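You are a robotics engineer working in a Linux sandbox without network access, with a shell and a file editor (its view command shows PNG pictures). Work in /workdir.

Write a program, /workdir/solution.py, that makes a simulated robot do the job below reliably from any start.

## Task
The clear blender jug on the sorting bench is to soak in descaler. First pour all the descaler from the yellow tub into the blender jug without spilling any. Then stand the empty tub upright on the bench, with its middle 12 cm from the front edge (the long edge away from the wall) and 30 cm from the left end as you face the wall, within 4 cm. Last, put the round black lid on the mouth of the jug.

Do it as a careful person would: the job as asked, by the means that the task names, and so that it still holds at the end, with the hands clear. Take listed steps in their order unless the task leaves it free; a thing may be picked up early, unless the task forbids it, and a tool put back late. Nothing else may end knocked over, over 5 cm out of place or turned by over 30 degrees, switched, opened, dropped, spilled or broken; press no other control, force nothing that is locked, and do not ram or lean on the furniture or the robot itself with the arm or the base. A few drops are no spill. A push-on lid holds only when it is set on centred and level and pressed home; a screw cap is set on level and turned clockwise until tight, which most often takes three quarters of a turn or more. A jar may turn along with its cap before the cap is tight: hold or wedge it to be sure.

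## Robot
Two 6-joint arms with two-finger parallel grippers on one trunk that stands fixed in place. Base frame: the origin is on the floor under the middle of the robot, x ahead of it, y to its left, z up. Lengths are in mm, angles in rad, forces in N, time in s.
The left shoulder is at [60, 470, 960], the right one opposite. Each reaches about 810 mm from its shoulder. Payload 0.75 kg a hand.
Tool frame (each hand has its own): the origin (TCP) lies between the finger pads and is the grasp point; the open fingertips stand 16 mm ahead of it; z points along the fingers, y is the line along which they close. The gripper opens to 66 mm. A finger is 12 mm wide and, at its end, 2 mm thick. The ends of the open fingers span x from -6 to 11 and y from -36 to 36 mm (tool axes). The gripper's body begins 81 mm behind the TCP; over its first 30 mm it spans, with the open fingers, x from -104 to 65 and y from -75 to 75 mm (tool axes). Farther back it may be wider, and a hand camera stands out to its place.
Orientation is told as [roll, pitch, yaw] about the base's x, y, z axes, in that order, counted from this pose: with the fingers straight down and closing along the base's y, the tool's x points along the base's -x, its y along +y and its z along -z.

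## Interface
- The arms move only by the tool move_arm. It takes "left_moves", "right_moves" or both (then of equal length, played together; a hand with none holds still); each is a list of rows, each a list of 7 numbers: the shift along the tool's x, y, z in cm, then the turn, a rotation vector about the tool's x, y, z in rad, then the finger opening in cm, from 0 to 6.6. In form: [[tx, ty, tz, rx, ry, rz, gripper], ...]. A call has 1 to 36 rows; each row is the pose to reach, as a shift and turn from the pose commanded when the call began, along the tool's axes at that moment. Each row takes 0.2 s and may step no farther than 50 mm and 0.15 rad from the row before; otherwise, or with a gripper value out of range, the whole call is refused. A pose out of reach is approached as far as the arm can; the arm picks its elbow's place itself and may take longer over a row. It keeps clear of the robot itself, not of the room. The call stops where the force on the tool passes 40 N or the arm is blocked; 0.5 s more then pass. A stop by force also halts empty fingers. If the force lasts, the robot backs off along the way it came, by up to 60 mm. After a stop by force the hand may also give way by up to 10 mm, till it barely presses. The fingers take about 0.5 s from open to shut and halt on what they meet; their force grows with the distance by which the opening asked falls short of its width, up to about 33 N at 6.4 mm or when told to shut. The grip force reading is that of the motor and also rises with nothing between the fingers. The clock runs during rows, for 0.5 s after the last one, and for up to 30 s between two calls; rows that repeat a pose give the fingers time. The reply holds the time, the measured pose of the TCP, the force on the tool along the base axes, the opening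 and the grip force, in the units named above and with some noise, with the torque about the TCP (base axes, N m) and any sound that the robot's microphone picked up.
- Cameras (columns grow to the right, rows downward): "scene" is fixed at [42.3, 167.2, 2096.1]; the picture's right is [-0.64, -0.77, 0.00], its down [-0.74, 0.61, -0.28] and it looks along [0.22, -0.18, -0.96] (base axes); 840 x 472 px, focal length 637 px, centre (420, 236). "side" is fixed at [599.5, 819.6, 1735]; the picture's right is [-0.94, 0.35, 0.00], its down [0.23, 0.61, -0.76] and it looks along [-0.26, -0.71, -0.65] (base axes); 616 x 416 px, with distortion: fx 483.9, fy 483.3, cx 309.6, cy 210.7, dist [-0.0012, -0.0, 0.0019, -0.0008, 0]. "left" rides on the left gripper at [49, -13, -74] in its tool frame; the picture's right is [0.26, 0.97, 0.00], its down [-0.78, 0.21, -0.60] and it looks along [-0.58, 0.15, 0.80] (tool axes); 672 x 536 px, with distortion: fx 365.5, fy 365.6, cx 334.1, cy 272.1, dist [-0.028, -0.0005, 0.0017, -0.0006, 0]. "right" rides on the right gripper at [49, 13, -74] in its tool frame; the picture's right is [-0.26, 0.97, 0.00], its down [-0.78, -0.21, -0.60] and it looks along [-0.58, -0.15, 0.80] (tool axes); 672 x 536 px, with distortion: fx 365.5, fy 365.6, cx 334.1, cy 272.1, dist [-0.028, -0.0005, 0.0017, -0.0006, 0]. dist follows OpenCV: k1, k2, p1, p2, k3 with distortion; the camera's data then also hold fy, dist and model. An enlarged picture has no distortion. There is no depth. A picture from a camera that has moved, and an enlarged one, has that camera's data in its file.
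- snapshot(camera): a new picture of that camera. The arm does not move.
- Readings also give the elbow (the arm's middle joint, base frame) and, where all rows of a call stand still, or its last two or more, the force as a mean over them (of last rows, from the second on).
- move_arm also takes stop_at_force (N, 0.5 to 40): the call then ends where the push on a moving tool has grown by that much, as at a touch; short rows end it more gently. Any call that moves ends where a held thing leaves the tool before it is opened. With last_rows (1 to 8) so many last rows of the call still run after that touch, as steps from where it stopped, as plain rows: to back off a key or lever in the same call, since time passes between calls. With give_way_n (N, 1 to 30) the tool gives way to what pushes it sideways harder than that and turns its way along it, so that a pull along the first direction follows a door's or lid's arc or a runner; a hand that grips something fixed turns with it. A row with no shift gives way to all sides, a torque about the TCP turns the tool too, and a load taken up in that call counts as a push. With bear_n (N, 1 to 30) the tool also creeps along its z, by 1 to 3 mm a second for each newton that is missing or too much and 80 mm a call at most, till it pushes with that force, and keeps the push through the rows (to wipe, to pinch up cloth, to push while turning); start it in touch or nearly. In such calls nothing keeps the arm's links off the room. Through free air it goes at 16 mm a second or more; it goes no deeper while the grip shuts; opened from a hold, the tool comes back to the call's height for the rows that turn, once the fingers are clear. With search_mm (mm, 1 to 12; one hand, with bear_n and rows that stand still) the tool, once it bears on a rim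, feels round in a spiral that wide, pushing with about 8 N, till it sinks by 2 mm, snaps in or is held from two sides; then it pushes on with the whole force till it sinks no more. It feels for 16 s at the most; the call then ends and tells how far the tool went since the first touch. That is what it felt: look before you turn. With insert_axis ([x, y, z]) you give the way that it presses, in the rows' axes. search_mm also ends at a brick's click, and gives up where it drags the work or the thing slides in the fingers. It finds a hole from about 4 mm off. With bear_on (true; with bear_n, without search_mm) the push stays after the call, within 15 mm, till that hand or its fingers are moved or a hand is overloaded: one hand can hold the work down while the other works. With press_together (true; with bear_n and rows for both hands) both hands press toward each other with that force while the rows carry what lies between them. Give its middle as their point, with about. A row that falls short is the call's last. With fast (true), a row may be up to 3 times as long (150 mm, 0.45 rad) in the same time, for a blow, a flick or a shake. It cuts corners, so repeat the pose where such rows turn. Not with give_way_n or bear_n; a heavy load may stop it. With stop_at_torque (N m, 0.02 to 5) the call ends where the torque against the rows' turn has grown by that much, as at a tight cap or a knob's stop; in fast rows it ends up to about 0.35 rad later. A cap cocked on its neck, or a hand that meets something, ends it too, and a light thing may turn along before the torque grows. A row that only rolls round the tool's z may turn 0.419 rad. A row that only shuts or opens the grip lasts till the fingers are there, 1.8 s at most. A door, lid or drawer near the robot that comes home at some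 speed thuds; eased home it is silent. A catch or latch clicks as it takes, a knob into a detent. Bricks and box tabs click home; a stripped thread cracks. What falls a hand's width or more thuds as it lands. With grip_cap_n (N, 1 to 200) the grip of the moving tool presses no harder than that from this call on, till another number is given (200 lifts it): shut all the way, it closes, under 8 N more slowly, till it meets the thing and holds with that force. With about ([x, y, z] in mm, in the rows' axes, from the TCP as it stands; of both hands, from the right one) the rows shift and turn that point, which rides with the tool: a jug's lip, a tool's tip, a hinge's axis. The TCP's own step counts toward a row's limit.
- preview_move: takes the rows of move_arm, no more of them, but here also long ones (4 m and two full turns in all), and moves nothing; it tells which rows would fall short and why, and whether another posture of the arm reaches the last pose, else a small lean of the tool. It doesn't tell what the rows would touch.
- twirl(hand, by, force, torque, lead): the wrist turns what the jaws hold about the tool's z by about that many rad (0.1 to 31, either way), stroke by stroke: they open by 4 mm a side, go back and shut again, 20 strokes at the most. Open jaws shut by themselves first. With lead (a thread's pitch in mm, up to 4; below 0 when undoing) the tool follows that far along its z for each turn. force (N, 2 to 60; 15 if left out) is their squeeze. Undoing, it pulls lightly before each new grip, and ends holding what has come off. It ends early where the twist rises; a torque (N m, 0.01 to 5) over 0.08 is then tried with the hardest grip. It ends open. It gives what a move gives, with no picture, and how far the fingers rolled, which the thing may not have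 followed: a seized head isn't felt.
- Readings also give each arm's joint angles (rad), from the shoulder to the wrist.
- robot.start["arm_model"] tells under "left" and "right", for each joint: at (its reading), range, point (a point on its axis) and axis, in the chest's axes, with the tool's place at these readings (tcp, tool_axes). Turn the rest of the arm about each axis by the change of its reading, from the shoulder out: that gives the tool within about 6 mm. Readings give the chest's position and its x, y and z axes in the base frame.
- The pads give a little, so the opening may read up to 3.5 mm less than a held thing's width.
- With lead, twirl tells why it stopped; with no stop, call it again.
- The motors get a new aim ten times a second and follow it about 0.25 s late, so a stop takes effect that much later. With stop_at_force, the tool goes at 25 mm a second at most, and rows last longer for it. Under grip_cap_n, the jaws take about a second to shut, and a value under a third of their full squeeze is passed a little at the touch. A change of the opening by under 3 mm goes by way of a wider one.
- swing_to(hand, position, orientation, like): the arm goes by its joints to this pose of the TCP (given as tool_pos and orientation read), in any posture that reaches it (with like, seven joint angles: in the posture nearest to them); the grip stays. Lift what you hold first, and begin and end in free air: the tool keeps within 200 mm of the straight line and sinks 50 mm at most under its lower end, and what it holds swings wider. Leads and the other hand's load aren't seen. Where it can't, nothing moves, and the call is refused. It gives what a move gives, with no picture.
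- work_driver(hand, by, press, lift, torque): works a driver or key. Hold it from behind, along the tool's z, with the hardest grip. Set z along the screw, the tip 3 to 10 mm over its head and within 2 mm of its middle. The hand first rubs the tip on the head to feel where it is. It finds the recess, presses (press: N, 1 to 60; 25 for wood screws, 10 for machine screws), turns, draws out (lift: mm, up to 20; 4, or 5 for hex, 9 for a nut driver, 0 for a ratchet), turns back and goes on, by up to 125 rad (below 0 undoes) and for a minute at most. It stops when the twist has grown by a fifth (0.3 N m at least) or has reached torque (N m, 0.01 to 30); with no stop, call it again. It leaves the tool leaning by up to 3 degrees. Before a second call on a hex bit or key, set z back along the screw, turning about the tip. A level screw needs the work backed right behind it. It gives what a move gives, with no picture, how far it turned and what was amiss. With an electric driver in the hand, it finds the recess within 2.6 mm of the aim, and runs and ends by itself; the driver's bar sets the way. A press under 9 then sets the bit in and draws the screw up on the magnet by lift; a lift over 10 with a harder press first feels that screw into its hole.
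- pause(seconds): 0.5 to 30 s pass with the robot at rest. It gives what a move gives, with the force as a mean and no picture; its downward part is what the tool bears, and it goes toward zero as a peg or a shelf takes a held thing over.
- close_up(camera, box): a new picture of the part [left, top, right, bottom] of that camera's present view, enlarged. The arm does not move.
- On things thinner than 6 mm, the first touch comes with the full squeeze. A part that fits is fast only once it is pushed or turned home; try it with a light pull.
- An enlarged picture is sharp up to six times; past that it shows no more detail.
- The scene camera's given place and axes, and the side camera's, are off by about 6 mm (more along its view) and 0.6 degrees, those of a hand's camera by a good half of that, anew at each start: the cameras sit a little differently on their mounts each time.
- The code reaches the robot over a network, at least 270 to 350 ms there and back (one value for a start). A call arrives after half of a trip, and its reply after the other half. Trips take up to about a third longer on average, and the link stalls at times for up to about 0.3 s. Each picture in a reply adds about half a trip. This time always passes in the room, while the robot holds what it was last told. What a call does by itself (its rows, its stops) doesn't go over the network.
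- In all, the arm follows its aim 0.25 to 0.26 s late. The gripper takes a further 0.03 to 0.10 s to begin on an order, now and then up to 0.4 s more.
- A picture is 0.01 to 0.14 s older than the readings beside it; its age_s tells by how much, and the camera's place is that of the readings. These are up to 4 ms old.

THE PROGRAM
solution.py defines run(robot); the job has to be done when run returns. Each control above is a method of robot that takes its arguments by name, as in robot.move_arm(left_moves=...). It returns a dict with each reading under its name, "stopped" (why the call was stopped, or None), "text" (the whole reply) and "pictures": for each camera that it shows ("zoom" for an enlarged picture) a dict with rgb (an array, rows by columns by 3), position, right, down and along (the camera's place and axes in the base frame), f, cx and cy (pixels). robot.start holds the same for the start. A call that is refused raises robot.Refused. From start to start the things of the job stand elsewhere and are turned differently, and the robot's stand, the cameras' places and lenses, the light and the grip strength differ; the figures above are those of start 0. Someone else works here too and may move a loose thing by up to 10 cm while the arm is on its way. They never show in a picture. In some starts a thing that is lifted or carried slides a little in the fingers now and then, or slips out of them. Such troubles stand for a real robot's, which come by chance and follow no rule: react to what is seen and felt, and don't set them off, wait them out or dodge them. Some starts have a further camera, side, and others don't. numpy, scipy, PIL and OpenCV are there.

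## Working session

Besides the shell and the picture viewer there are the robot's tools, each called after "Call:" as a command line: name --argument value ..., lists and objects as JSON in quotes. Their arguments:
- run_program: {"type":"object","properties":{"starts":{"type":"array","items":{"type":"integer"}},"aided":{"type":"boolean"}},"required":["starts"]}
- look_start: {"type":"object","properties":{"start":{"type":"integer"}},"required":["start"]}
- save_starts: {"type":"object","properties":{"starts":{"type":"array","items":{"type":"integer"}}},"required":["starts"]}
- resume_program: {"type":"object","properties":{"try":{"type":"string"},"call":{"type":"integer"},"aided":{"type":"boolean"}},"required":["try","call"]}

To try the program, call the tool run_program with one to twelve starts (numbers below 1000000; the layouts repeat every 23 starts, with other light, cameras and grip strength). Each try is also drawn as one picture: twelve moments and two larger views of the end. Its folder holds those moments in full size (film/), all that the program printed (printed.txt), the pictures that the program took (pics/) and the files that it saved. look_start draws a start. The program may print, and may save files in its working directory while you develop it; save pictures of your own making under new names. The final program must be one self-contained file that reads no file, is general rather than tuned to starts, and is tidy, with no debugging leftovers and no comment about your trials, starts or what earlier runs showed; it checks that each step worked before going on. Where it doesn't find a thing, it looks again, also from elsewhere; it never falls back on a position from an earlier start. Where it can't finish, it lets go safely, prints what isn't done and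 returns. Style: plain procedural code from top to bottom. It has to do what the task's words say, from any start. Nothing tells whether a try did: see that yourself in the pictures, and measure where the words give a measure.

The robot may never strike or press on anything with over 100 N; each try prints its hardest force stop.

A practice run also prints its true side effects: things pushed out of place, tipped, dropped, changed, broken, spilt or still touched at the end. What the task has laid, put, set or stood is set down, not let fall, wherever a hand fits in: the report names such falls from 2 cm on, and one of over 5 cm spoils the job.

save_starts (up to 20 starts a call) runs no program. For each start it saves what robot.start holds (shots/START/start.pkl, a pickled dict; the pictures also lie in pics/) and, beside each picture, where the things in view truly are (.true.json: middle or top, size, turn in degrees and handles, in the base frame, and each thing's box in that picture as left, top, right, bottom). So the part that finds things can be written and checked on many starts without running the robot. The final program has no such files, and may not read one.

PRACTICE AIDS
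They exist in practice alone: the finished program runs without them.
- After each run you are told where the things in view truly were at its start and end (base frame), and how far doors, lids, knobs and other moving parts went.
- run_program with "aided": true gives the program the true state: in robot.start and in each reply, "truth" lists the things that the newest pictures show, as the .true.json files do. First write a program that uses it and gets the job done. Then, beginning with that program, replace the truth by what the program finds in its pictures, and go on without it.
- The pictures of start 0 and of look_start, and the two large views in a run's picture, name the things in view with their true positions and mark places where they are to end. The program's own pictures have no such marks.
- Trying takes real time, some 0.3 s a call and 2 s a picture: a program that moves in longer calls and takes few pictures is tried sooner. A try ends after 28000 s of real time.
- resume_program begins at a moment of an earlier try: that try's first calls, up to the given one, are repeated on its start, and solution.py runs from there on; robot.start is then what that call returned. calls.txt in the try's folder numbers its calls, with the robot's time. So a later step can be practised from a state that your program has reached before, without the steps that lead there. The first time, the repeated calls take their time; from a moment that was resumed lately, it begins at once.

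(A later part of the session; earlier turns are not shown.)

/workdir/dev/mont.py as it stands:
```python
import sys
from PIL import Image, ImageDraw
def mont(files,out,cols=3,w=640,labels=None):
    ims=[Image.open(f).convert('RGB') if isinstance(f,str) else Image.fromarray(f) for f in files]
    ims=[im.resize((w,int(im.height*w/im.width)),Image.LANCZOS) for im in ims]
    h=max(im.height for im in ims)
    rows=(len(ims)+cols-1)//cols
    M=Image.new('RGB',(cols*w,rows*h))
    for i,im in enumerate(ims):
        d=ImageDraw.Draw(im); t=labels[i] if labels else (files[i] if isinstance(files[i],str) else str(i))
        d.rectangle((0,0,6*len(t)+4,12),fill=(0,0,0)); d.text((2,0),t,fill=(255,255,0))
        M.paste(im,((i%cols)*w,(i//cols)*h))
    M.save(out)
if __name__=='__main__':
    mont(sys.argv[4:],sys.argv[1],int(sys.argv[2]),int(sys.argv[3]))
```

Call:
run_program --starts '[124,125,126,127,128,129,130,131,132,133,134,135]'

```text
start 124: the program ran to its end; ended at 468 s after 225 calls; force stops 0; side effects: none; picture: runs/052_start124/film.png
truly, at the start (base frame, mm): flat cell tub middle [403.0, -172.0, 900.0], turned 27.0 degrees; blender jug middle [383.0, 55.0, 963.0], turned 21.0 degrees; sorting bench top [480.0, -220.0, 860.0], turned -90.0 degrees; blender lid middle [627.0, -177.0, 879.0], turned -177.0 degrees; scrap scale tare button middle [272.0, -450.0, 924.0], slid to -0.0 (shut 0.0, open 2.0); scrap scale middle [376.0, -390.0, 990.0], turned -90.0 degrees; breaker board till switch middle [646.0, -355.0, 1235.0], turned to 44.0 degrees (shut 0.0, open 44.0); breaker board test switch middle [646.0, -305.0, 1235.0], turned to 44.0 degrees (shut 0.0, open 44.0); breaker board motors switch middle [646.0,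 -255.0, 1235.0], turned to 44.0 degrees (shut 0.0, open 44.0); workshop light wall switch middle [714.0, -550.0, 1245.0], turned to 44.0 degrees (shut 0.0, open 44.0); breaker board video switch middle [646.0, -205.0, 1235.0], turned to 44.0 degrees (shut 0.0, open 44.0)
truly, at the end (base frame, mm): flat cell tub middle [364.0, -156.0, 900.0], turned 41.0 degrees; blender jug middle [383.0, 55.0, 963.0], turned 21.0 degrees; sorting bench top [480.0, -220.0, 860.0], turned -90.0 degrees; blender lid middle [361.0, 47.0, 1072.0], turned -60.0 degrees; scrap scale tare button middle [272.0, -450.0, 924.0], slid to -0.0 (shut 0.0, open 2.0); scrap scale middle [376.0, -390.0, 990.0], turned -90.0 degrees; breaker board till switch middle [646.0, -355.0, 1235.0], turned to 44.0 degrees (shut 0.0, open 44.0); breaker board test switch middle [646.0, -305.0, 1235.0], turned to 44.0 degrees (shut 0.0, open 44.0); breaker board motors switch middle [646.0, -255.0, 1235.0], turned to 44.0 degrees (shut 0.0, open 44.0); workshop light wall switch middle [714.0, -550.0, 1245.0], turned to 44.0 degrees (shut 0.0, open 44.0); breaker board video switch middle [646.0, -205.0, 1235.0], turned to 44.0 degrees (shut 0.0, open 44.0)
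truly, parts that move: scrap scale tare button slides from 0 (shut) to 2 (open) mm: -0 at the start, -0 to -0 on the way, -0 at the end; breaker board till switch turns from 0 (shut) to 44 (open) degrees: 44 at the start, 44 to 44 on the way, 44 at the end; breaker board test switch turns from 0 (shut) to 44 (open) degrees: 44 at the start, 44 to 44 on the way, 44 at the end; breaker board motors switch turns from 0 (shut) to 44 (open) degrees: 44 at the start, 44 to 44 on the way, 44 at the end; workshop light wall switch turns from 0 (shut) to 44 (open) degrees: 44 at the start, 44 to 44 on the way, 44 at the end; breaker board video switch turns from 0 (shut) to 44 (open) degrees: 44 at the start, 44 to 44 on the way, 44 at the end; breaker board main switch turns from 0 (shut) to 44 (open) degrees: 44 at the start, 44 to 44 on the way, 44 at the end; breaker board desk switch turns from 0 (shut) to 44 (open) degrees: 44 at the start, 44 to 44 on the way, 44 at the end
Trouble: the right arm stopped: stopped in row 13 (right hand): the held thing left the tool; the commanded pose is now the measured one.
Trouble: the right arm stopped: stopped in row 1 (right hand): the held thing left the tool; the commanded pose is now the measured one.

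start 125: the program ran to its end; ended at 190 s after 96 calls; force stops 0; side effects: none; picture: runs/052_start125/film.png
truly, at the start (base frame, mm): flat cell tub middle [441.0, -111.0, 900.0], turned 178.0 degrees; blender jug middle [356.0, 86.0, 963.0], turned 14.0 degrees; sorting bench top [480.0, -220.0, 860.0], turned -90.0 degrees; blender lid middle [656.0, -115.0, 879.0], turned -178.0 degrees; scrap scale tare button middle [307.0, -450.0, 924.0], slid to -0.0 (shut 0.0, open 2.0); scrap scale middle [411.0, -390.0, 990.0], turned -90.0 degrees
truly, at the end (base frame, mm): flat cell tub middle [441.0, -111.0, 900.0], turned 178.0 degrees; blender jug middle [356.0, 86.0, 963.0], turned 14.0 degrees; sorting bench top [480.0, -220.0, 860.0], turned -90.0 degrees; blender lid middle [656.0, -115.0, 879.0], turned -178.0 degrees; scrap scale tare button middle [307.0, -450.0, 924.0], slid to -0.0 (shut 0.0, open 2.0); scrap scale middle [411.0, -390.0, 990.0], turned -90.0 degrees
truly, parts that move: scrap scale tare button slides from 0 (shut) to 2 (open) mm: -0 at the start, -0 to -0 on the way, -0 at the end; breaker board desk switch turns from 0 (shut) to 44 (open) degrees: 44 at the start, 44 to 44 on the way, 44 at the end; breaker board main switch turns from 0 (shut) to 44 (open) degrees: 44 at the start, 44 to 44 on the way, 44 at the end
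Trouble: the cameras do not show the lid.
Trouble: the cameras do not show the lid.
Trouble: the cameras do not show the lid.
Trouble: the cameras do not show the lid.
Trouble: the cameras do not show the lid.
Trouble: the cameras do not show the lid.
Trouble: the cameras do not show the lid.
Trouble: the cameras do not show the lid.
Not done: pour the descaler into the jug.
Not done: stand the tub on its spot.
Not done: put the lid on the jug.

start 126: the program ran to its end; ended at 406 s after 172 calls; force stops 0; side effects: none; picture: runs/052_start126/film.png
truly, at the start (base frame, mm): flat cell tub middle [297.0, -122.0, 900.0], turned 14.0 degrees; blender jug middle [286.0, 87.0, 963.0], turned 96.0 degrees; sorting bench top [480.0, -170.0, 860.0], turned -90.0 degrees; blender lid middle [612.0, -122.0, 879.0], turned -75.0 degrees; scrap scale tare button middle [266.0, -400.0, 924.0], slid to -0.0 (shut 0.0, open 2.0); scrap scale middle [370.0, -340.0, 990.0], turned -90.0 degrees
truly, at the end (base frame, mm): flat cell tub middle [333.0, -93.0, 900.0], turned 40.0 degrees; blender jug middle [286.0, 87.0, 963.0], turned 96.0 degrees; sorting bench top [480.0, -170.0, 860.0], turned -90.0 degrees; blender lid middle [290.0, 62.0, 1072.0], turned -13.0 degrees; scrap scale tare button middle [266.0, -400.0, 924.0], slid to -0.0 (shut 0.0, open 2.0); scrap scale middle [370.0, -340.0, 990.0], turned -90.0 degrees
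truly, parts that move: scrap scale tare button slides from 0 (shut) to 2 (open) mm: -0 at the start, -0 to -0 on the way, -0 at the end

start 127: the program ran to its end; ended at 300 s after 152 calls; force stops 0; side effects: none; picture: runs/052_start127/film.png
truly, at the start (base frame, mm): flat cell tub middle [330.0, -149.0, 900.0], turned 31.0 degrees; blender jug middle [308.0, 68.0, 963.0], turned 172.0 degrees; sorting bench top [480.0, -220.0, 860.0], turned -90.0 degrees; blender lid middle [638.0, -97.0, 879.0], turned 166.0 degrees; scrap scale tare button middle [283.0, -450.0, 924.0], slid to -0.0 (shut 0.0, open 2.0); scrap scale middle [387.0, -390.0, 990.0], turned -90.0 degrees; breaker board till switch middle [646.0, -355.0, 1235.0], turned to 44.0 degrees (shut 0.0, open 44.0); breaker board test switch middle [646.0, -305.0, 1235.0], turned to 44.0 degrees (shut 0.0, open 44.0); breaker board motors switch middle [646.0, -255.0, 1235.0], turned to 44.0 degrees (shut 0.0, open 44.0); workshop light wall switch middle [714.0, -550.0, 1245.0], turned to 44.0 degrees (shut 0.0, open 44.0); breaker board video switch middle [646.0, -205.0, 1235.0], turned to 44.0 degrees (shut 0.0, open 44.0)
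truly, at the end (base frame, mm): flat cell tub middle [341.0, -145.0, 900.0], turned 30.0 degrees; blender jug middle [308.0, 68.0, 963.0], turned 172.0 degrees; sorting bench top [480.0, -220.0, 860.0], turned -90.0 degrees; blender lid middle [335.0, 67.0, 1072.0], turned -99.0 degrees; scrap scale tare button middle [283.0, -450.0, 924.0], slid to -0.0 (shut 0.0, open 2.0); scrap scale middle [387.0, -390.0, 990.0], turned -90.0 degrees; breaker board till switch middle [646.0, -355.0, 1235.0], turned to 44.0 degrees (shut 0.0, open 44.0); breaker board test switch middle [646.0, -305.0, 1235.0], turned to 44.0 degrees (shut 0.0, open 44.0); breaker board motors switch middle [646.0, -255.0, 1235.0], turned to 44.0 degrees (shut 0.0, open 44.0); workshop light wall switch middle [714.0, -550.0, 1245.0], turned to 44.0 degrees (shut 0.0, open 44.0); breaker board video switch middle [646.0, -205.0, 1235.0], turned to 44.0 degrees (shut 0.0, open 44.0)
truly, parts that move: scrap scale tare button slides from 0 (shut) to 2 (open) mm: -0 at the start, -0 to -0 on the way, -0 at the end; breaker board till switch turns from 0 (shut) to 44 (open) degrees: 44 at the start, 44 to 44 on the way, 44 at the end; breaker board test switch turns from 0 (shut) to 44 (open) degrees: 44 at the start, 44 to 44 on the way, 44 at the end; breaker board motors switch turns from 0 (shut) to 44 (open) degrees: 44 at the start, 44 to 44 on the way, 44 at the end; workshop light wall switch turns from 0 (shut) to 44 (open) degrees: 44 at the start, 44 to 44 on the way, 44 at the end; breaker board video switch turns from 0 (shut) to 44 (open) degrees: 44 at the start, 44 to 44 on the way, 44 at the end; breaker board main switch turns from 0 (shut) to 44 (open) degrees: 44 at the start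, 44 to 44 on the way, 44 at the end; breaker board desk switch turns from 0 (shut) to 44 (open) degrees: 44 at the start, 44 to 44 on the way, 44 at the end

start 128: the program ran to its end; ended at 306 s after 156 calls; force stops 0; side effects: none; picture: runs/052_start128/film.png
truly, at the start (base frame, mm): flat cell tub middle [427.0, -180.0, 900.0], turned -16.0 degrees; blender jug middle [403.0, 39.0, 963.0], turned -17.0 degrees; sorting bench top [480.0, -220.0, 860.0], turned -90.0 degrees; blender lid middle [638.0, -71.0, 879.0], turned 105.0 degrees; scrap scale tare button middle [331.0, -483.0, 924.0], slid to -0.0 (shut 0.0, open 2.0); scrap scale middle [435.0, -423.0, 990.0], turned -90.0 degrees; breaker board till switch middle [646.0, -355.0, 1235.0], turned to 44.0 degrees (shut 0.0, open 44.0); breaker board test switch middle [646.0, -305.0, 1235.0], turned to 44.0 degrees (shut 0.0, open 44.0); breaker board motors switch middle [646.0, -255.0, 1235.0], turned to 44.0 degrees (shut 0.0, open 44.0); workshop light wall switch middle [714.0, -550.0, 1245.0], turned to 44.0 degrees (shut 0.0, open 44.0); breaker board video switch middle [646.0, -205.0, 1235.0], turned to 44.0 degrees (shut 0.0, open 44.0)
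truly, at the end (base frame, mm): flat cell tub middle [341.0, -145.0, 900.0], turned -60.0 degrees; blender jug middle [403.0, 39.0, 963.0], turned -17.0 degrees; sorting bench top [480.0, -220.0, 860.0], turned -90.0 degrees; blender lid middle [378.0, 48.0, 1072.0], turned 126.0 degrees; scrap scale tare button middle [331.0, -483.0, 924.0], slid to -0.0 (shut 0.0, open 2.0); scrap scale middle [435.0, -423.0, 990.0], turned -90.0 degrees; breaker board till switch middle [646.0, -355.0, 1235.0], turned to 44.0 degrees (shut 0.0, open 44.0); breaker board test switch middle [646.0, -305.0, 1235.0], turned to 44.0 degrees (shut 0.0, open 44.0); breaker board motors switch middle [646.0, -255.0, 1235.0], turned to 44.0 degrees (shut 0.0, open 44.0); workshop light wall switch middle [714.0, -550.0, 1245.0], turned to 44.0 degrees (shut 0.0, open 44.0); breaker board video switch middle [646.0, -205.0, 1235.0], turned to 44.0 degrees (shut 0.0, open 44.0)
truly, parts that move: scrap scale tare button slides from 0 (shut) to 2 (open) mm: -0 at the start, -0 to -0 on the way, -0 at the end; breaker board till switch turns from 0 (shut) to 44 (open) degrees: 44 at the start, 44 to 44 on the way, 44 at the end; breaker board test switch turns from 0 (shut) to 44 (open) degrees: 44 at the start, 44 to 44 on the way, 44 at the end; breaker board motors switch turns from 0 (shut) to 44 (open) degrees: 44 at the start, 44 to 44 on the way, 44 at the end; workshop light wall switch turns from 0 (shut) to 44 (open) degrees: 44 at the start, 44 to 44 on the way, 44 at the end; breaker board video switch turns from 0 (shut) to 44 (open) degrees: 44 at the start, 44 to 44 on the way, 44 at the end; breaker board desk switch turns from 0 (shut) to 44 (open) degrees: 44 at the start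, 44 to 44 on the way, 44 at the end; breaker board main switch turns from 0 (shut) to 44 (open) degrees: 44 at the start, 44 to 44 on the way, 44 at the end

start 129: the program ran to its end; ended at 318 s after 150 calls; force stops 0; side effects: none; picture: runs/052_start129/film.png
truly, at the start (base frame, mm): flat cell tub middle [368.0, -44.0, 900.0], turned 138.0 degrees; blender jug middle [315.0, 134.0, 963.0], turned -173.0 degrees; sorting bench top [480.0, -120.0, 860.0], turned -90.0 degrees; blender lid middle [582.0, 83.0, 879.0], turned 18.0 degrees; scrap scale tare button middle [269.0, -350.0, 924.0], slid to -0.0 (shut 0.0, open 2.0); scrap scale middle [373.0, -290.0, 990.0], turned -90.0 degrees; breaker board till switch middle [646.0, -255.0, 1235.0], turned to 44.0 degrees (shut 0.0, open 44.0); workshop light wall switch middle [714.0, -450.0, 1245.0], turned to 44.0 degrees (shut 0.0, open 44.0); breaker board test switch middle [646.0, -205.0, 1235.0], turned to 44.0 degrees (shut 0.0, open 44.0)
truly, at the end (base frame, mm): flat cell tub middle [357.0, -45.0, 900.0], turned 151.0 degrees; blender jug middle [315.0, 135.0, 963.0], turned -174.0 degrees; sorting bench top [480.0, -120.0, 860.0], turned -90.0 degrees; blender lid middle [342.0, 136.0, 1072.0], turned 92.0 degrees; scrap scale tare button middle [269.0, -350.0, 924.0], slid to -0.0 (shut 0.0, open 2.0); scrap scale middle [373.0, -290.0, 990.0], turned -90.0 degrees; breaker board till switch middle [646.0, -255.0, 1235.0], turned to 44.0 degrees (shut 0.0, open 44.0); workshop light wall switch middle [714.0, -450.0, 1245.0], turned to 44.0 degrees (shut 0.0, open 44.0); breaker board test switch middle [646.0, -205.0, 1235.0], turned to 44.0 degrees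 (shut 0.0, open 44.0)
truly, parts that move: scrap scale tare button slides from 0 (shut) to 2 (open) mm: -0 at the start, -0 to -0 on the way, -0 at the end; breaker board till switch turns from 0 (shut) to 44 (open) degrees: 44 at the start, 44 to 44 on the way, 44 at the end; workshop light wall switch turns from 0 (shut) to 44 (open) degrees: 44 at the start, 44 to 44 on the way, 44 at the end; breaker board test switch turns from 0 (shut) to 44 (open) degrees: 44 at the start, 44 to 44 on the way, 44 at the end; breaker board main switch turns from 0 (shut) to 44 (open) degrees: 44 at the start, 44 to 44 on the way, 44 at the end; breaker board desk switch turns from 0 (shut) to 44 (open) degrees: 44 at the start, 44 to 44 on the way, 44 at the end; breaker board video switch turns from 0 (shut) to 44 (open) degrees: 44 at the start, 44 to 44 on the way, 44 at the end; breaker board motors switch turns from 0 (shut) to 44 (open) degrees: 44 at the start, 44 to 44 on the way, 44 at the end

start 130: the program ran to its end; ended at 376 s after 168 calls; force stops 0; side effects: none; picture: runs/052_start130/film.png
truly, at the start (base frame, mm): flat cell tub middle [310.0, -113.0, 900.0], turned -20.0 degrees; blender jug middle [394.0, 111.0, 963.0], turned 53.0 degrees; sorting bench top [480.0, -170.0, 860.0], turned -90.0 degrees; blender lid middle [657.0, -60.0, 879.0], turned 143.0 degrees; scrap scale tare button middle [291.0, -400.0, 924.0], slid to -0.0 (shut 0.0, open 2.0); scrap scale middle [395.0, -340.0, 990.0], turned -90.0 degrees; breaker board till switch middle [646.0, -305.0, 1235.0], turned to 44.0 degrees (shut 0.0, open 44.0); breaker board test switch middle [646.0, -255.0, 1235.0], turned to 44.0 degrees (shut 0.0,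 open 44.0); breaker board motors switch middle [646.0, -205.0, 1235.0], turned to 44.0 degrees (shut 0.0, open 44.0)
truly, at the end (base frame, mm): flat cell tub middle [353.0, -102.0, 900.0], turned -1.0 degrees; blender jug middle [394.0, 111.0, 963.0], turned 53.0 degrees; sorting bench top [480.0, -170.0, 860.0], turned -90.0 degrees; blender lid middle [381.0, 92.0, 1072.0], turned -165.0 degrees; scrap scale tare button middle [291.0, -400.0, 924.0], slid to -0.0 (shut 0.0, open 2.0); scrap scale middle [395.0, -340.0, 990.0], turned -90.0 degrees; breaker board till switch middle [646.0, -305.0, 1235.0], turned to 44.0 degrees (shut 0.0, open 44.0); breaker board test switch middle [646.0, -255.0, 1235.0], turned to 44.0 degrees (shut 0.0, open 44.0); breaker board motors switch middle [646.0, -205.0, 1235.0], turned to 44.0 degrees (shut 0.0, open 44.0)
truly, parts that move: scrap scale tare button slides from 0 (shut) to 2 (open) mm: -0 at the start, -0 to -0 on the way, -0 at the end; breaker board till switch turns from 0 (shut) to 44 (open) degrees: 44 at the start, 44 to 44 on the way, 44 at the end; breaker board test switch turns from 0 (shut) to 44 (open) degrees: 44 at the start, 44 to 44 on the way, 44 at the end; breaker board motors switch turns from 0 (shut) to 44 (open) degrees: 44 at the start, 44 to 44 on the way, 44 at the end; breaker board main switch turns from 0 (shut) to 44 (open) degrees: 44 at the start, 44 to 44 on the way, 44 at the end; breaker board desk switch turns from 0 (shut) to 44 (open) degrees: 44 at the start, 44 to 44 on the way, 44 at the end; breaker board video switch turns from 0 (shut) to 44 (open) degrees: 44 at the start, 44 to 44 on the way, 44 at the end

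start 131: the program ran to its end; ended at 493 s after 236 calls; force stops 0; side effects: none; picture: runs/052_start131/film.png
truly, at the start (base frame, mm): flat cell tub middle [484.0, -148.0, 900.0], turned 12.0 degrees; blender jug middle [472.0, 37.0, 963.0], turned -96.0 degrees; sorting bench top [480.0, -220.0, 860.0], turned -90.0 degrees; blender lid middle [657.0, -60.0, 879.0], turned 0.0 degrees; scrap scale tare button middle [358.0, -450.0, 924.0], slid to -0.0 (shut 0.0, open 2.0); scrap scale middle [462.0, -390.0, 990.0], turned -90.0 degrees; breaker board till switch middle [646.0, -355.0, 1235.0], turned to 44.0 degrees (shut 0.0, open 44.0); breaker board test switch middle [646.0, -305.0, 1235.0], turned to 44.0 degrees (shut 0.0, open 44.0); breaker board motors switch middle [646.0, -255.0, 1235.0], turned to 44.0 degrees (shut 0.0, open 44.0); workshop light wall switch middle [714.0, -550.0, 1245.0], turned to 44.0 degrees (shut 0.0, open 44.0); breaker board video switch middle [646.0, -205.0, 1235.0], turned to 44.0 degrees (shut 0.0, open 44.0)
truly, at the end (base frame, mm): flat cell tub middle [352.0, -147.0, 900.0], turned 0.0 degrees; blender jug middle [472.0, 37.0, 963.0], turned -96.0 degrees; sorting bench top [480.0, -220.0, 860.0], turned -90.0 degrees; blender lid middle [476.0, 62.0, 1072.0], turned 11.0 degrees; scrap scale tare button middle [358.0, -450.0, 924.0], slid to -0.0 (shut 0.0, open 2.0); scrap scale middle [462.0, -390.0, 990.0], turned -90.0 degrees; breaker board till switch middle [646.0, -355.0, 1235.0], turned to 44.0 degrees (shut 0.0, open 44.0); breaker board test switch middle [646.0, -305.0, 1235.0], turned to 44.0 degrees (shut 0.0, open 44.0); breaker board motors switch middle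 [646.0, -255.0, 1235.0], turned to 44.0 degrees (shut 0.0, open 44.0); workshop light wall switch middle [714.0, -550.0, 1245.0], turned to 44.0 degrees (shut 0.0, open 44.0); breaker board video switch middle [646.0, -205.0, 1235.0], turned to 44.0 degrees (shut 0.0, open 44.0)
truly, parts that move: scrap scale tare button slides from 0 (shut) to 2 (open) mm: -0 at the start, -0 to -0 on the way, -0 at the end; breaker board till switch turns from 0 (shut) to 44 (open) degrees: 44 at the start, 44 to 44 on the way, 44 at the end; breaker board test switch turns from 0 (shut) to 44 (open) degrees: 44 at the start, 44 to 44 on the way, 44 at the end; breaker board motors switch turns from 0 (shut) to 44 (open) degrees: 44 at the start, 44 to 44 on the way, 44 at the end; workshop light wall switch turns from 0 (shut) to 44 (open) degrees: 44 at the start, 44 to 44 on the way, 44 at the end; breaker board video switch turns from 0 (shut) to 44 (open) degrees: 44 at the start, 44 to 44 on the way, 44 at the end; breaker board desk switch turns from 0 (shut) to 44 (open) degrees: 44 at the start, 44 to 44 on the way, 44 at the end; breaker board main switch turns from 0 (shut) to 44 (open) degrees: 44 at the start, 44 to 44 on the way, 44 at the end

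start 132: the program ran to its end; ended at 434 s after 206 calls; force stops 0; side effects: none; picture: runs/052_start132/film.png
truly, at the start (base frame, mm): flat cell tub middle [450.0, -135.0, 900.0], turned -102.0 degrees; blender jug middle [394.0, 74.0, 963.0], turned -17.0 degrees; sorting bench top [480.0, -220.0, 860.0], turned -90.0 degrees; blender lid middle [648.0, -81.0, 879.0], turned 178.0 degrees; scrap scale tare button middle [276.0, -450.0, 924.0], slid to -0.0 (shut 0.0, open 2.0); scrap scale middle [380.0, -390.0, 990.0], turned -90.0 degrees; breaker board till switch middle [646.0, -355.0, 1235.0], turned to 44.0 degrees (shut 0.0, open 44.0); breaker board test switch middle [646.0, -305.0, 1235.0], turned to 44.0 degrees (shut 0.0, open 44.0); breaker board motors switch middle [646.0, -255.0, 1235.0], turned to 44.0 degrees (shut 0.0, open 44.0); breaker board video switch middle [646.0, -205.0, 1235.0], turned to 44.0 degrees (shut 0.0, open 44.0)
truly, at the end (base frame, mm): flat cell tub middle [353.0, -143.0, 900.0], turned 119.0 degrees; blender jug middle [394.0, 74.0, 963.0], turned -17.0 degrees; sorting bench top [480.0, -220.0, 860.0], turned -90.0 degrees; blender lid middle [371.0, 79.0, 1072.0], turned -160.0 degrees; scrap scale tare button middle [276.0, -450.0, 924.0], slid to -0.0 (shut 0.0, open 2.0); scrap scale middle [380.0, -390.0, 990.0], turned -90.0 degrees; breaker board till switch middle [646.0, -355.0, 1235.0], turned to 44.0 degrees (shut 0.0, open 44.0); breaker board test switch middle [646.0, -305.0, 1235.0], turned to 44.0 degrees (shut 0.0, open 44.0); breaker board motors switch middle [646.0, -255.0, 1235.0], turned to 44.0 degrees (shut 0.0, open 44.0); breaker board video switch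 middle [646.0, -205.0, 1235.0], turned to 44.0 degrees (shut 0.0, open 44.0)
truly, parts that move: scrap scale tare button slides from 0 (shut) to 2 (open) mm: -0 at the start, -0 to -0 on the way, -0 at the end; breaker board till switch turns from 0 (shut) to 44 (open) degrees: 44 at the start, 44 to 44 on the way, 44 at the end; breaker board test switch turns from 0 (shut) to 44 (open) degrees: 44 at the start, 44 to 44 on the way, 44 at the end; breaker board motors switch turns from 0 (shut) to 44 (open) degrees: 44 at the start, 44 to 44 on the way, 44 at the end; breaker board video switch turns from 0 (shut) to 44 (open) degrees: 44 at the start, 44 to 44 on the way, 44 at the end; breaker board desk switch turns from 0 (shut) to 44 (open) degrees: 44 at the start, 44 to 44 on the way, 44 at the end; breaker board main switch turns from 0 (shut) to 44 (open) degrees: 44 at the start, 44 to 44 on the way, 44 at the end; workshop light wall switch turns from 0 (shut) to 44 (open) degrees: 44 at the start, 44 to 44 on the way, 44 at the end

start 133: the program ran to its end; ended at 395 s after 203 calls; force stops 0; side effects: none; picture: runs/052_start133/film.png
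truly, at the start (base frame, mm): flat cell tub middle [404.0, -35.0, 900.0], turned 179.0 degrees; blender jug middle [400.0, 143.0, 963.0], turned 165.0 degrees; sorting bench top [480.0, -120.0, 860.0], turned -90.0 degrees; blender lid middle [630.0, 4.0, 879.0], turned 128.0 degrees; scrap scale tare button middle [300.0, -350.0, 924.0], slid to -0.0 (shut 0.0, open 2.0); scrap scale middle [404.0, -290.0, 990.0], turned -90.0 degrees; breaker board till switch middle [646.0, -255.0, 1235.0], turned to 44.0 degrees (shut 0.0, open 44.0); workshop light wall switch middle [714.0, -450.0, 1245.0], turned to 44.0 degrees (shut 0.0, open 44.0); breaker board test switch middle [646.0, -205.0, 1235.0], turned to 44.0 degrees (shut 0.0, open 44.0)
truly, at the end (base frame, mm): flat cell tub middle [352.0, -56.0, 900.0], turned -169.0 degrees; blender jug middle [400.0, 143.0, 963.0], turned 165.0 degrees; sorting bench top [480.0, -120.0, 860.0], turned -90.0 degrees; blender lid middle [427.0, 136.0, 1072.0], turned 168.0 degrees; scrap scale tare button middle [300.0, -350.0, 924.0], slid to -0.0 (shut 0.0, open 2.0); scrap scale middle [404.0, -290.0, 990.0], turned -90.0 degrees; breaker board till switch middle [646.0, -255.0, 1235.0], turned to 44.0 degrees (shut 0.0, open 44.0); workshop light wall switch middle [714.0, -450.0, 1245.0], turned to 44.0 degrees (shut 0.0, open 44.0); breaker board test switch middle [646.0, -205.0, 1235.0], turned to 44.0 degrees (shut 0.0, open 44.0)
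truly, parts that move: scrap scale tare button slides from 0 (shut) to 2 (open) mm: -0 at the start, -0 to -0 on the way, -0 at the end; breaker board till switch turns from 0 (shut) to 44 (open) degrees: 44 at the start, 44 to 44 on the way, 44 at the end; workshop light wall switch turns from 0 (shut) to 44 (open) degrees: 44 at the start, 44 to 44 on the way, 44 at the end; breaker board test switch turns from 0 (shut) to 44 (open) degrees: 44 at the start, 44 to 44 on the way, 44 at the end; breaker board motors switch turns from 0 (shut) to 44 (open) degrees: 44 at the start, 44 to 44 on the way, 44 at the end; breaker board video switch turns from 0 (shut) to 44 (open) degrees: 44 at the start, 44 to 44 on the way, 44 at the end; breaker board desk switch turns from 0 (shut) to 44 (open) degrees: 44 at the start, 44 to 44 on the way, 44 at the end; breaker board main switch turns from 0 (shut) to 44 (open) degrees: 44 at the start, 44 to 44 on the way, 44 at the end

start 134: the program ran to its end; ended at 421 s after 216 calls; force stops 0; side effects: none; picture: runs/052_start134/film.png
truly, at the start (base frame, mm): flat cell tub middle [409.0, -177.0, 900.0], turned 27.0 degrees; blender jug middle [411.0, 22.0, 963.0], turned 35.0 degrees; sorting bench top [530.0, -270.0, 860.0], turned -90.0 degrees; blender lid middle [659.0, -133.0, 879.0], turned -92.0 degrees; scrap scale tare button middle [334.0, -500.0, 924.0], slid to -0.0 (shut 0.0, open 2.0); scrap scale middle [438.0, -440.0, 990.0], turned -90.0 degrees; breaker board till switch middle [696.0, -405.0, 1235.0], turned to 44.0 degrees (shut 0.0, open 44.0); breaker board test switch middle [696.0, -355.0, 1235.0], turned to 44.0 degrees (shut 0.0, open 44.0); breaker board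 motors switch middle [696.0, -305.0, 1235.0], turned to 44.0 degrees (shut 0.0, open 44.0)
truly, at the end (base frame, mm): flat cell tub middle [421.0, -205.0, 900.0], turned 16.0 degrees; blender jug middle [411.0, 22.0, 963.0], turned 35.0 degrees; sorting bench top [530.0, -270.0, 860.0], turned -90.0 degrees; blender lid middle [390.0, 10.0, 1072.0], turned -95.0 degrees; scrap scale tare button middle [334.0, -500.0, 924.0], slid to -0.0 (shut 0.0, open 2.0); scrap scale middle [438.0, -440.0, 990.0], turned -90.0 degrees; breaker board till switch middle [696.0, -405.0, 1235.0], turned to 44.0 degrees (shut 0.0, open 44.0); breaker board test switch middle [696.0, -355.0, 1235.0], turned to 44.0 degrees (shut 0.0, open 44.0); breaker board motors switch middle [696.0, -305.0, 1235.0], turned to 44.0 degrees (shut 0.0, open 44.0)
truly, parts that move: scrap scale tare button slides from 0 (shut) to 2 (open) mm: -0 at the start, -0 to -0 on the way, -0 at the end; breaker board till switch turns from 0 (shut) to 44 (open) degrees: 44 at the start, 44 to 44 on the way, 44 at the end; breaker board test switch turns from 0 (shut) to 44 (open) degrees: 44 at the start, 44 to 44 on the way, 44 at the end; breaker board motors switch turns from 0 (shut) to 44 (open) degrees: 44 at the start, 44 to 44 on the way, 44 at the end; breaker board video switch turns from 0 (shut) to 44 (open) degrees: 44 at the start, 44 to 44 on the way, 44 at the end; breaker board desk switch turns from 0 (shut) to 44 (open) degrees: 44 at the start, 44 to 44 on the way, 44 at the end; breaker board main switch turns from 0 (shut) to 44 (open) degrees: 44 at the start, 44 to 44 on the way, 44 at the end
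Trouble: the tub has slipped from the fingers.
Trouble: the right arm stopped: stopped in row 2 (right hand): the held thing left the tool; the commanded pose is now the measured one.

start 135: the program ran to its end; ended at 503 s after 246 calls; force stops 0; side effects: none; picture: runs/052_start135/film.png
truly, at the start (base frame, mm): flat cell tub middle [387.0, -142.0, 900.0], turned -100.0 degrees; blender jug middle [377.0, 77.0, 963.0], turned 17.0 degrees; sorting bench top [480.0, -220.0, 860.0], turned -90.0 degrees; blender lid middle [645.0, -97.0, 879.0], turned 55.0 degrees; scrap scale tare button middle [299.0, -450.0, 924.0], slid to -0.0 (shut 0.0, open 2.0); scrap scale middle [403.0, -390.0, 990.0], turned -90.0 degrees; breaker board till switch middle [646.0, -355.0, 1235.0], turned to 44.0 degrees (shut 0.0, open 44.0); breaker board test switch middle [646.0, -305.0, 1235.0], turned to 44.0 degrees (shut 0.0, open 44.0); breaker board motors switch middle [646.0, -255.0, 1235.0], turned to 44.0 degrees (shut 0.0, open 44.0); breaker board video switch middle [646.0, -205.0, 1235.0], turned to 44.0 degrees (shut 0.0, open 44.0)
truly, at the end (base frame, mm): flat cell tub middle [361.0, -136.0, 900.0], turned -61.0 degrees; blender jug middle [439.0, 53.0, 963.0], turned 16.0 degrees; sorting bench top [480.0, -220.0, 860.0], turned -90.0 degrees; blender lid middle [415.0, 45.0, 1072.0], turned 96.0 degrees; scrap scale tare button middle [299.0, -450.0, 924.0], slid to -0.0 (shut 0.0, open 2.0); scrap scale middle [403.0, -390.0, 990.0], turned -90.0 degrees; breaker board till switch middle [646.0, -355.0, 1235.0], turned to 44.0 degrees (shut 0.0, open 44.0); breaker board test switch middle [646.0, -305.0, 1235.0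], turned to 44.0 degrees (shut 0.0, open 44.0); breaker board motors switch middle [646.0, -255.0, 1235.0], turned to 44.0 degrees (shut 0.0, open 44.0); breaker board video switch middle [646.0, -205.0, 1235.0], turned to 44.0 degrees (shut 0.0, open 44.0)
truly, parts that move: scrap scale tare button slides from 0 (shut) to 2 (open) mm: -0 at the start, -0 to -0 on the way, -0 at the end; breaker board till switch turns from 0 (shut) to 44 (open) degrees: 44 at the start, 44 to 44 on the way, 44 at the end; breaker board test switch turns from 0 (shut) to 44 (open) degrees: 44 at the start, 44 to 44 on the way, 44 at the end; breaker board motors switch turns from 0 (shut) to 44 (open) degrees: 44 at the start, 44 to 44 on the way, 44 at the end; breaker board video switch turns from 0 (shut) to 44 (open) degrees: 44 at the start, 44 to 44 on the way, 44 at the end; breaker board desk switch turns from 0 (shut) to 44 (open) degrees: 44 at the start, 44 to 44 on the way, 44 at the end; breaker board main switch turns from 0 (shut) to 44 (open) degrees: 44 at the start, 44 to 44 on the way, 44 at the end; workshop light wall switch turns from 0 (shut) to 44 (open) degrees: 44 at the start, 44 to 44 on the way, 44 at the end
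Trouble: the jug has been moved.
Trouble: the right arm stopped: stopped in row 3 (right hand): the held thing left the tool; the commanded pose is now the measured one.
```

```bash
cd /workdir; cmp solution.py dev/solution_052.py && echo same; ls runs/052_start125/pics/*.png | head -24 | xargs -n1 basename | tr '\n' ' '; python3 dev/mont.py out/m1.png 2 840 $(ls runs/052_start125/pics/*_scene.png | head -1) $(ls runs/052_start125/pics/*_zoom.png | sed -n '3,5p')
```

```text
same
000_left.png 000_right.png 000_scene.png 000_side.png 001_scene.png 002_zoom.png 003_zoom.png 005_zoom.png 006_scene.png 007_zoom.png 010_left.png 014_right.png 016_scene.png 017_zoom.png 018_zoom.png 019_zoom.png 020_scene.png 021_zoom.png 024_left.png 028_right.png 030_scene.png 031_zoom.png 032_zoom.png 033_zoom.png 
```

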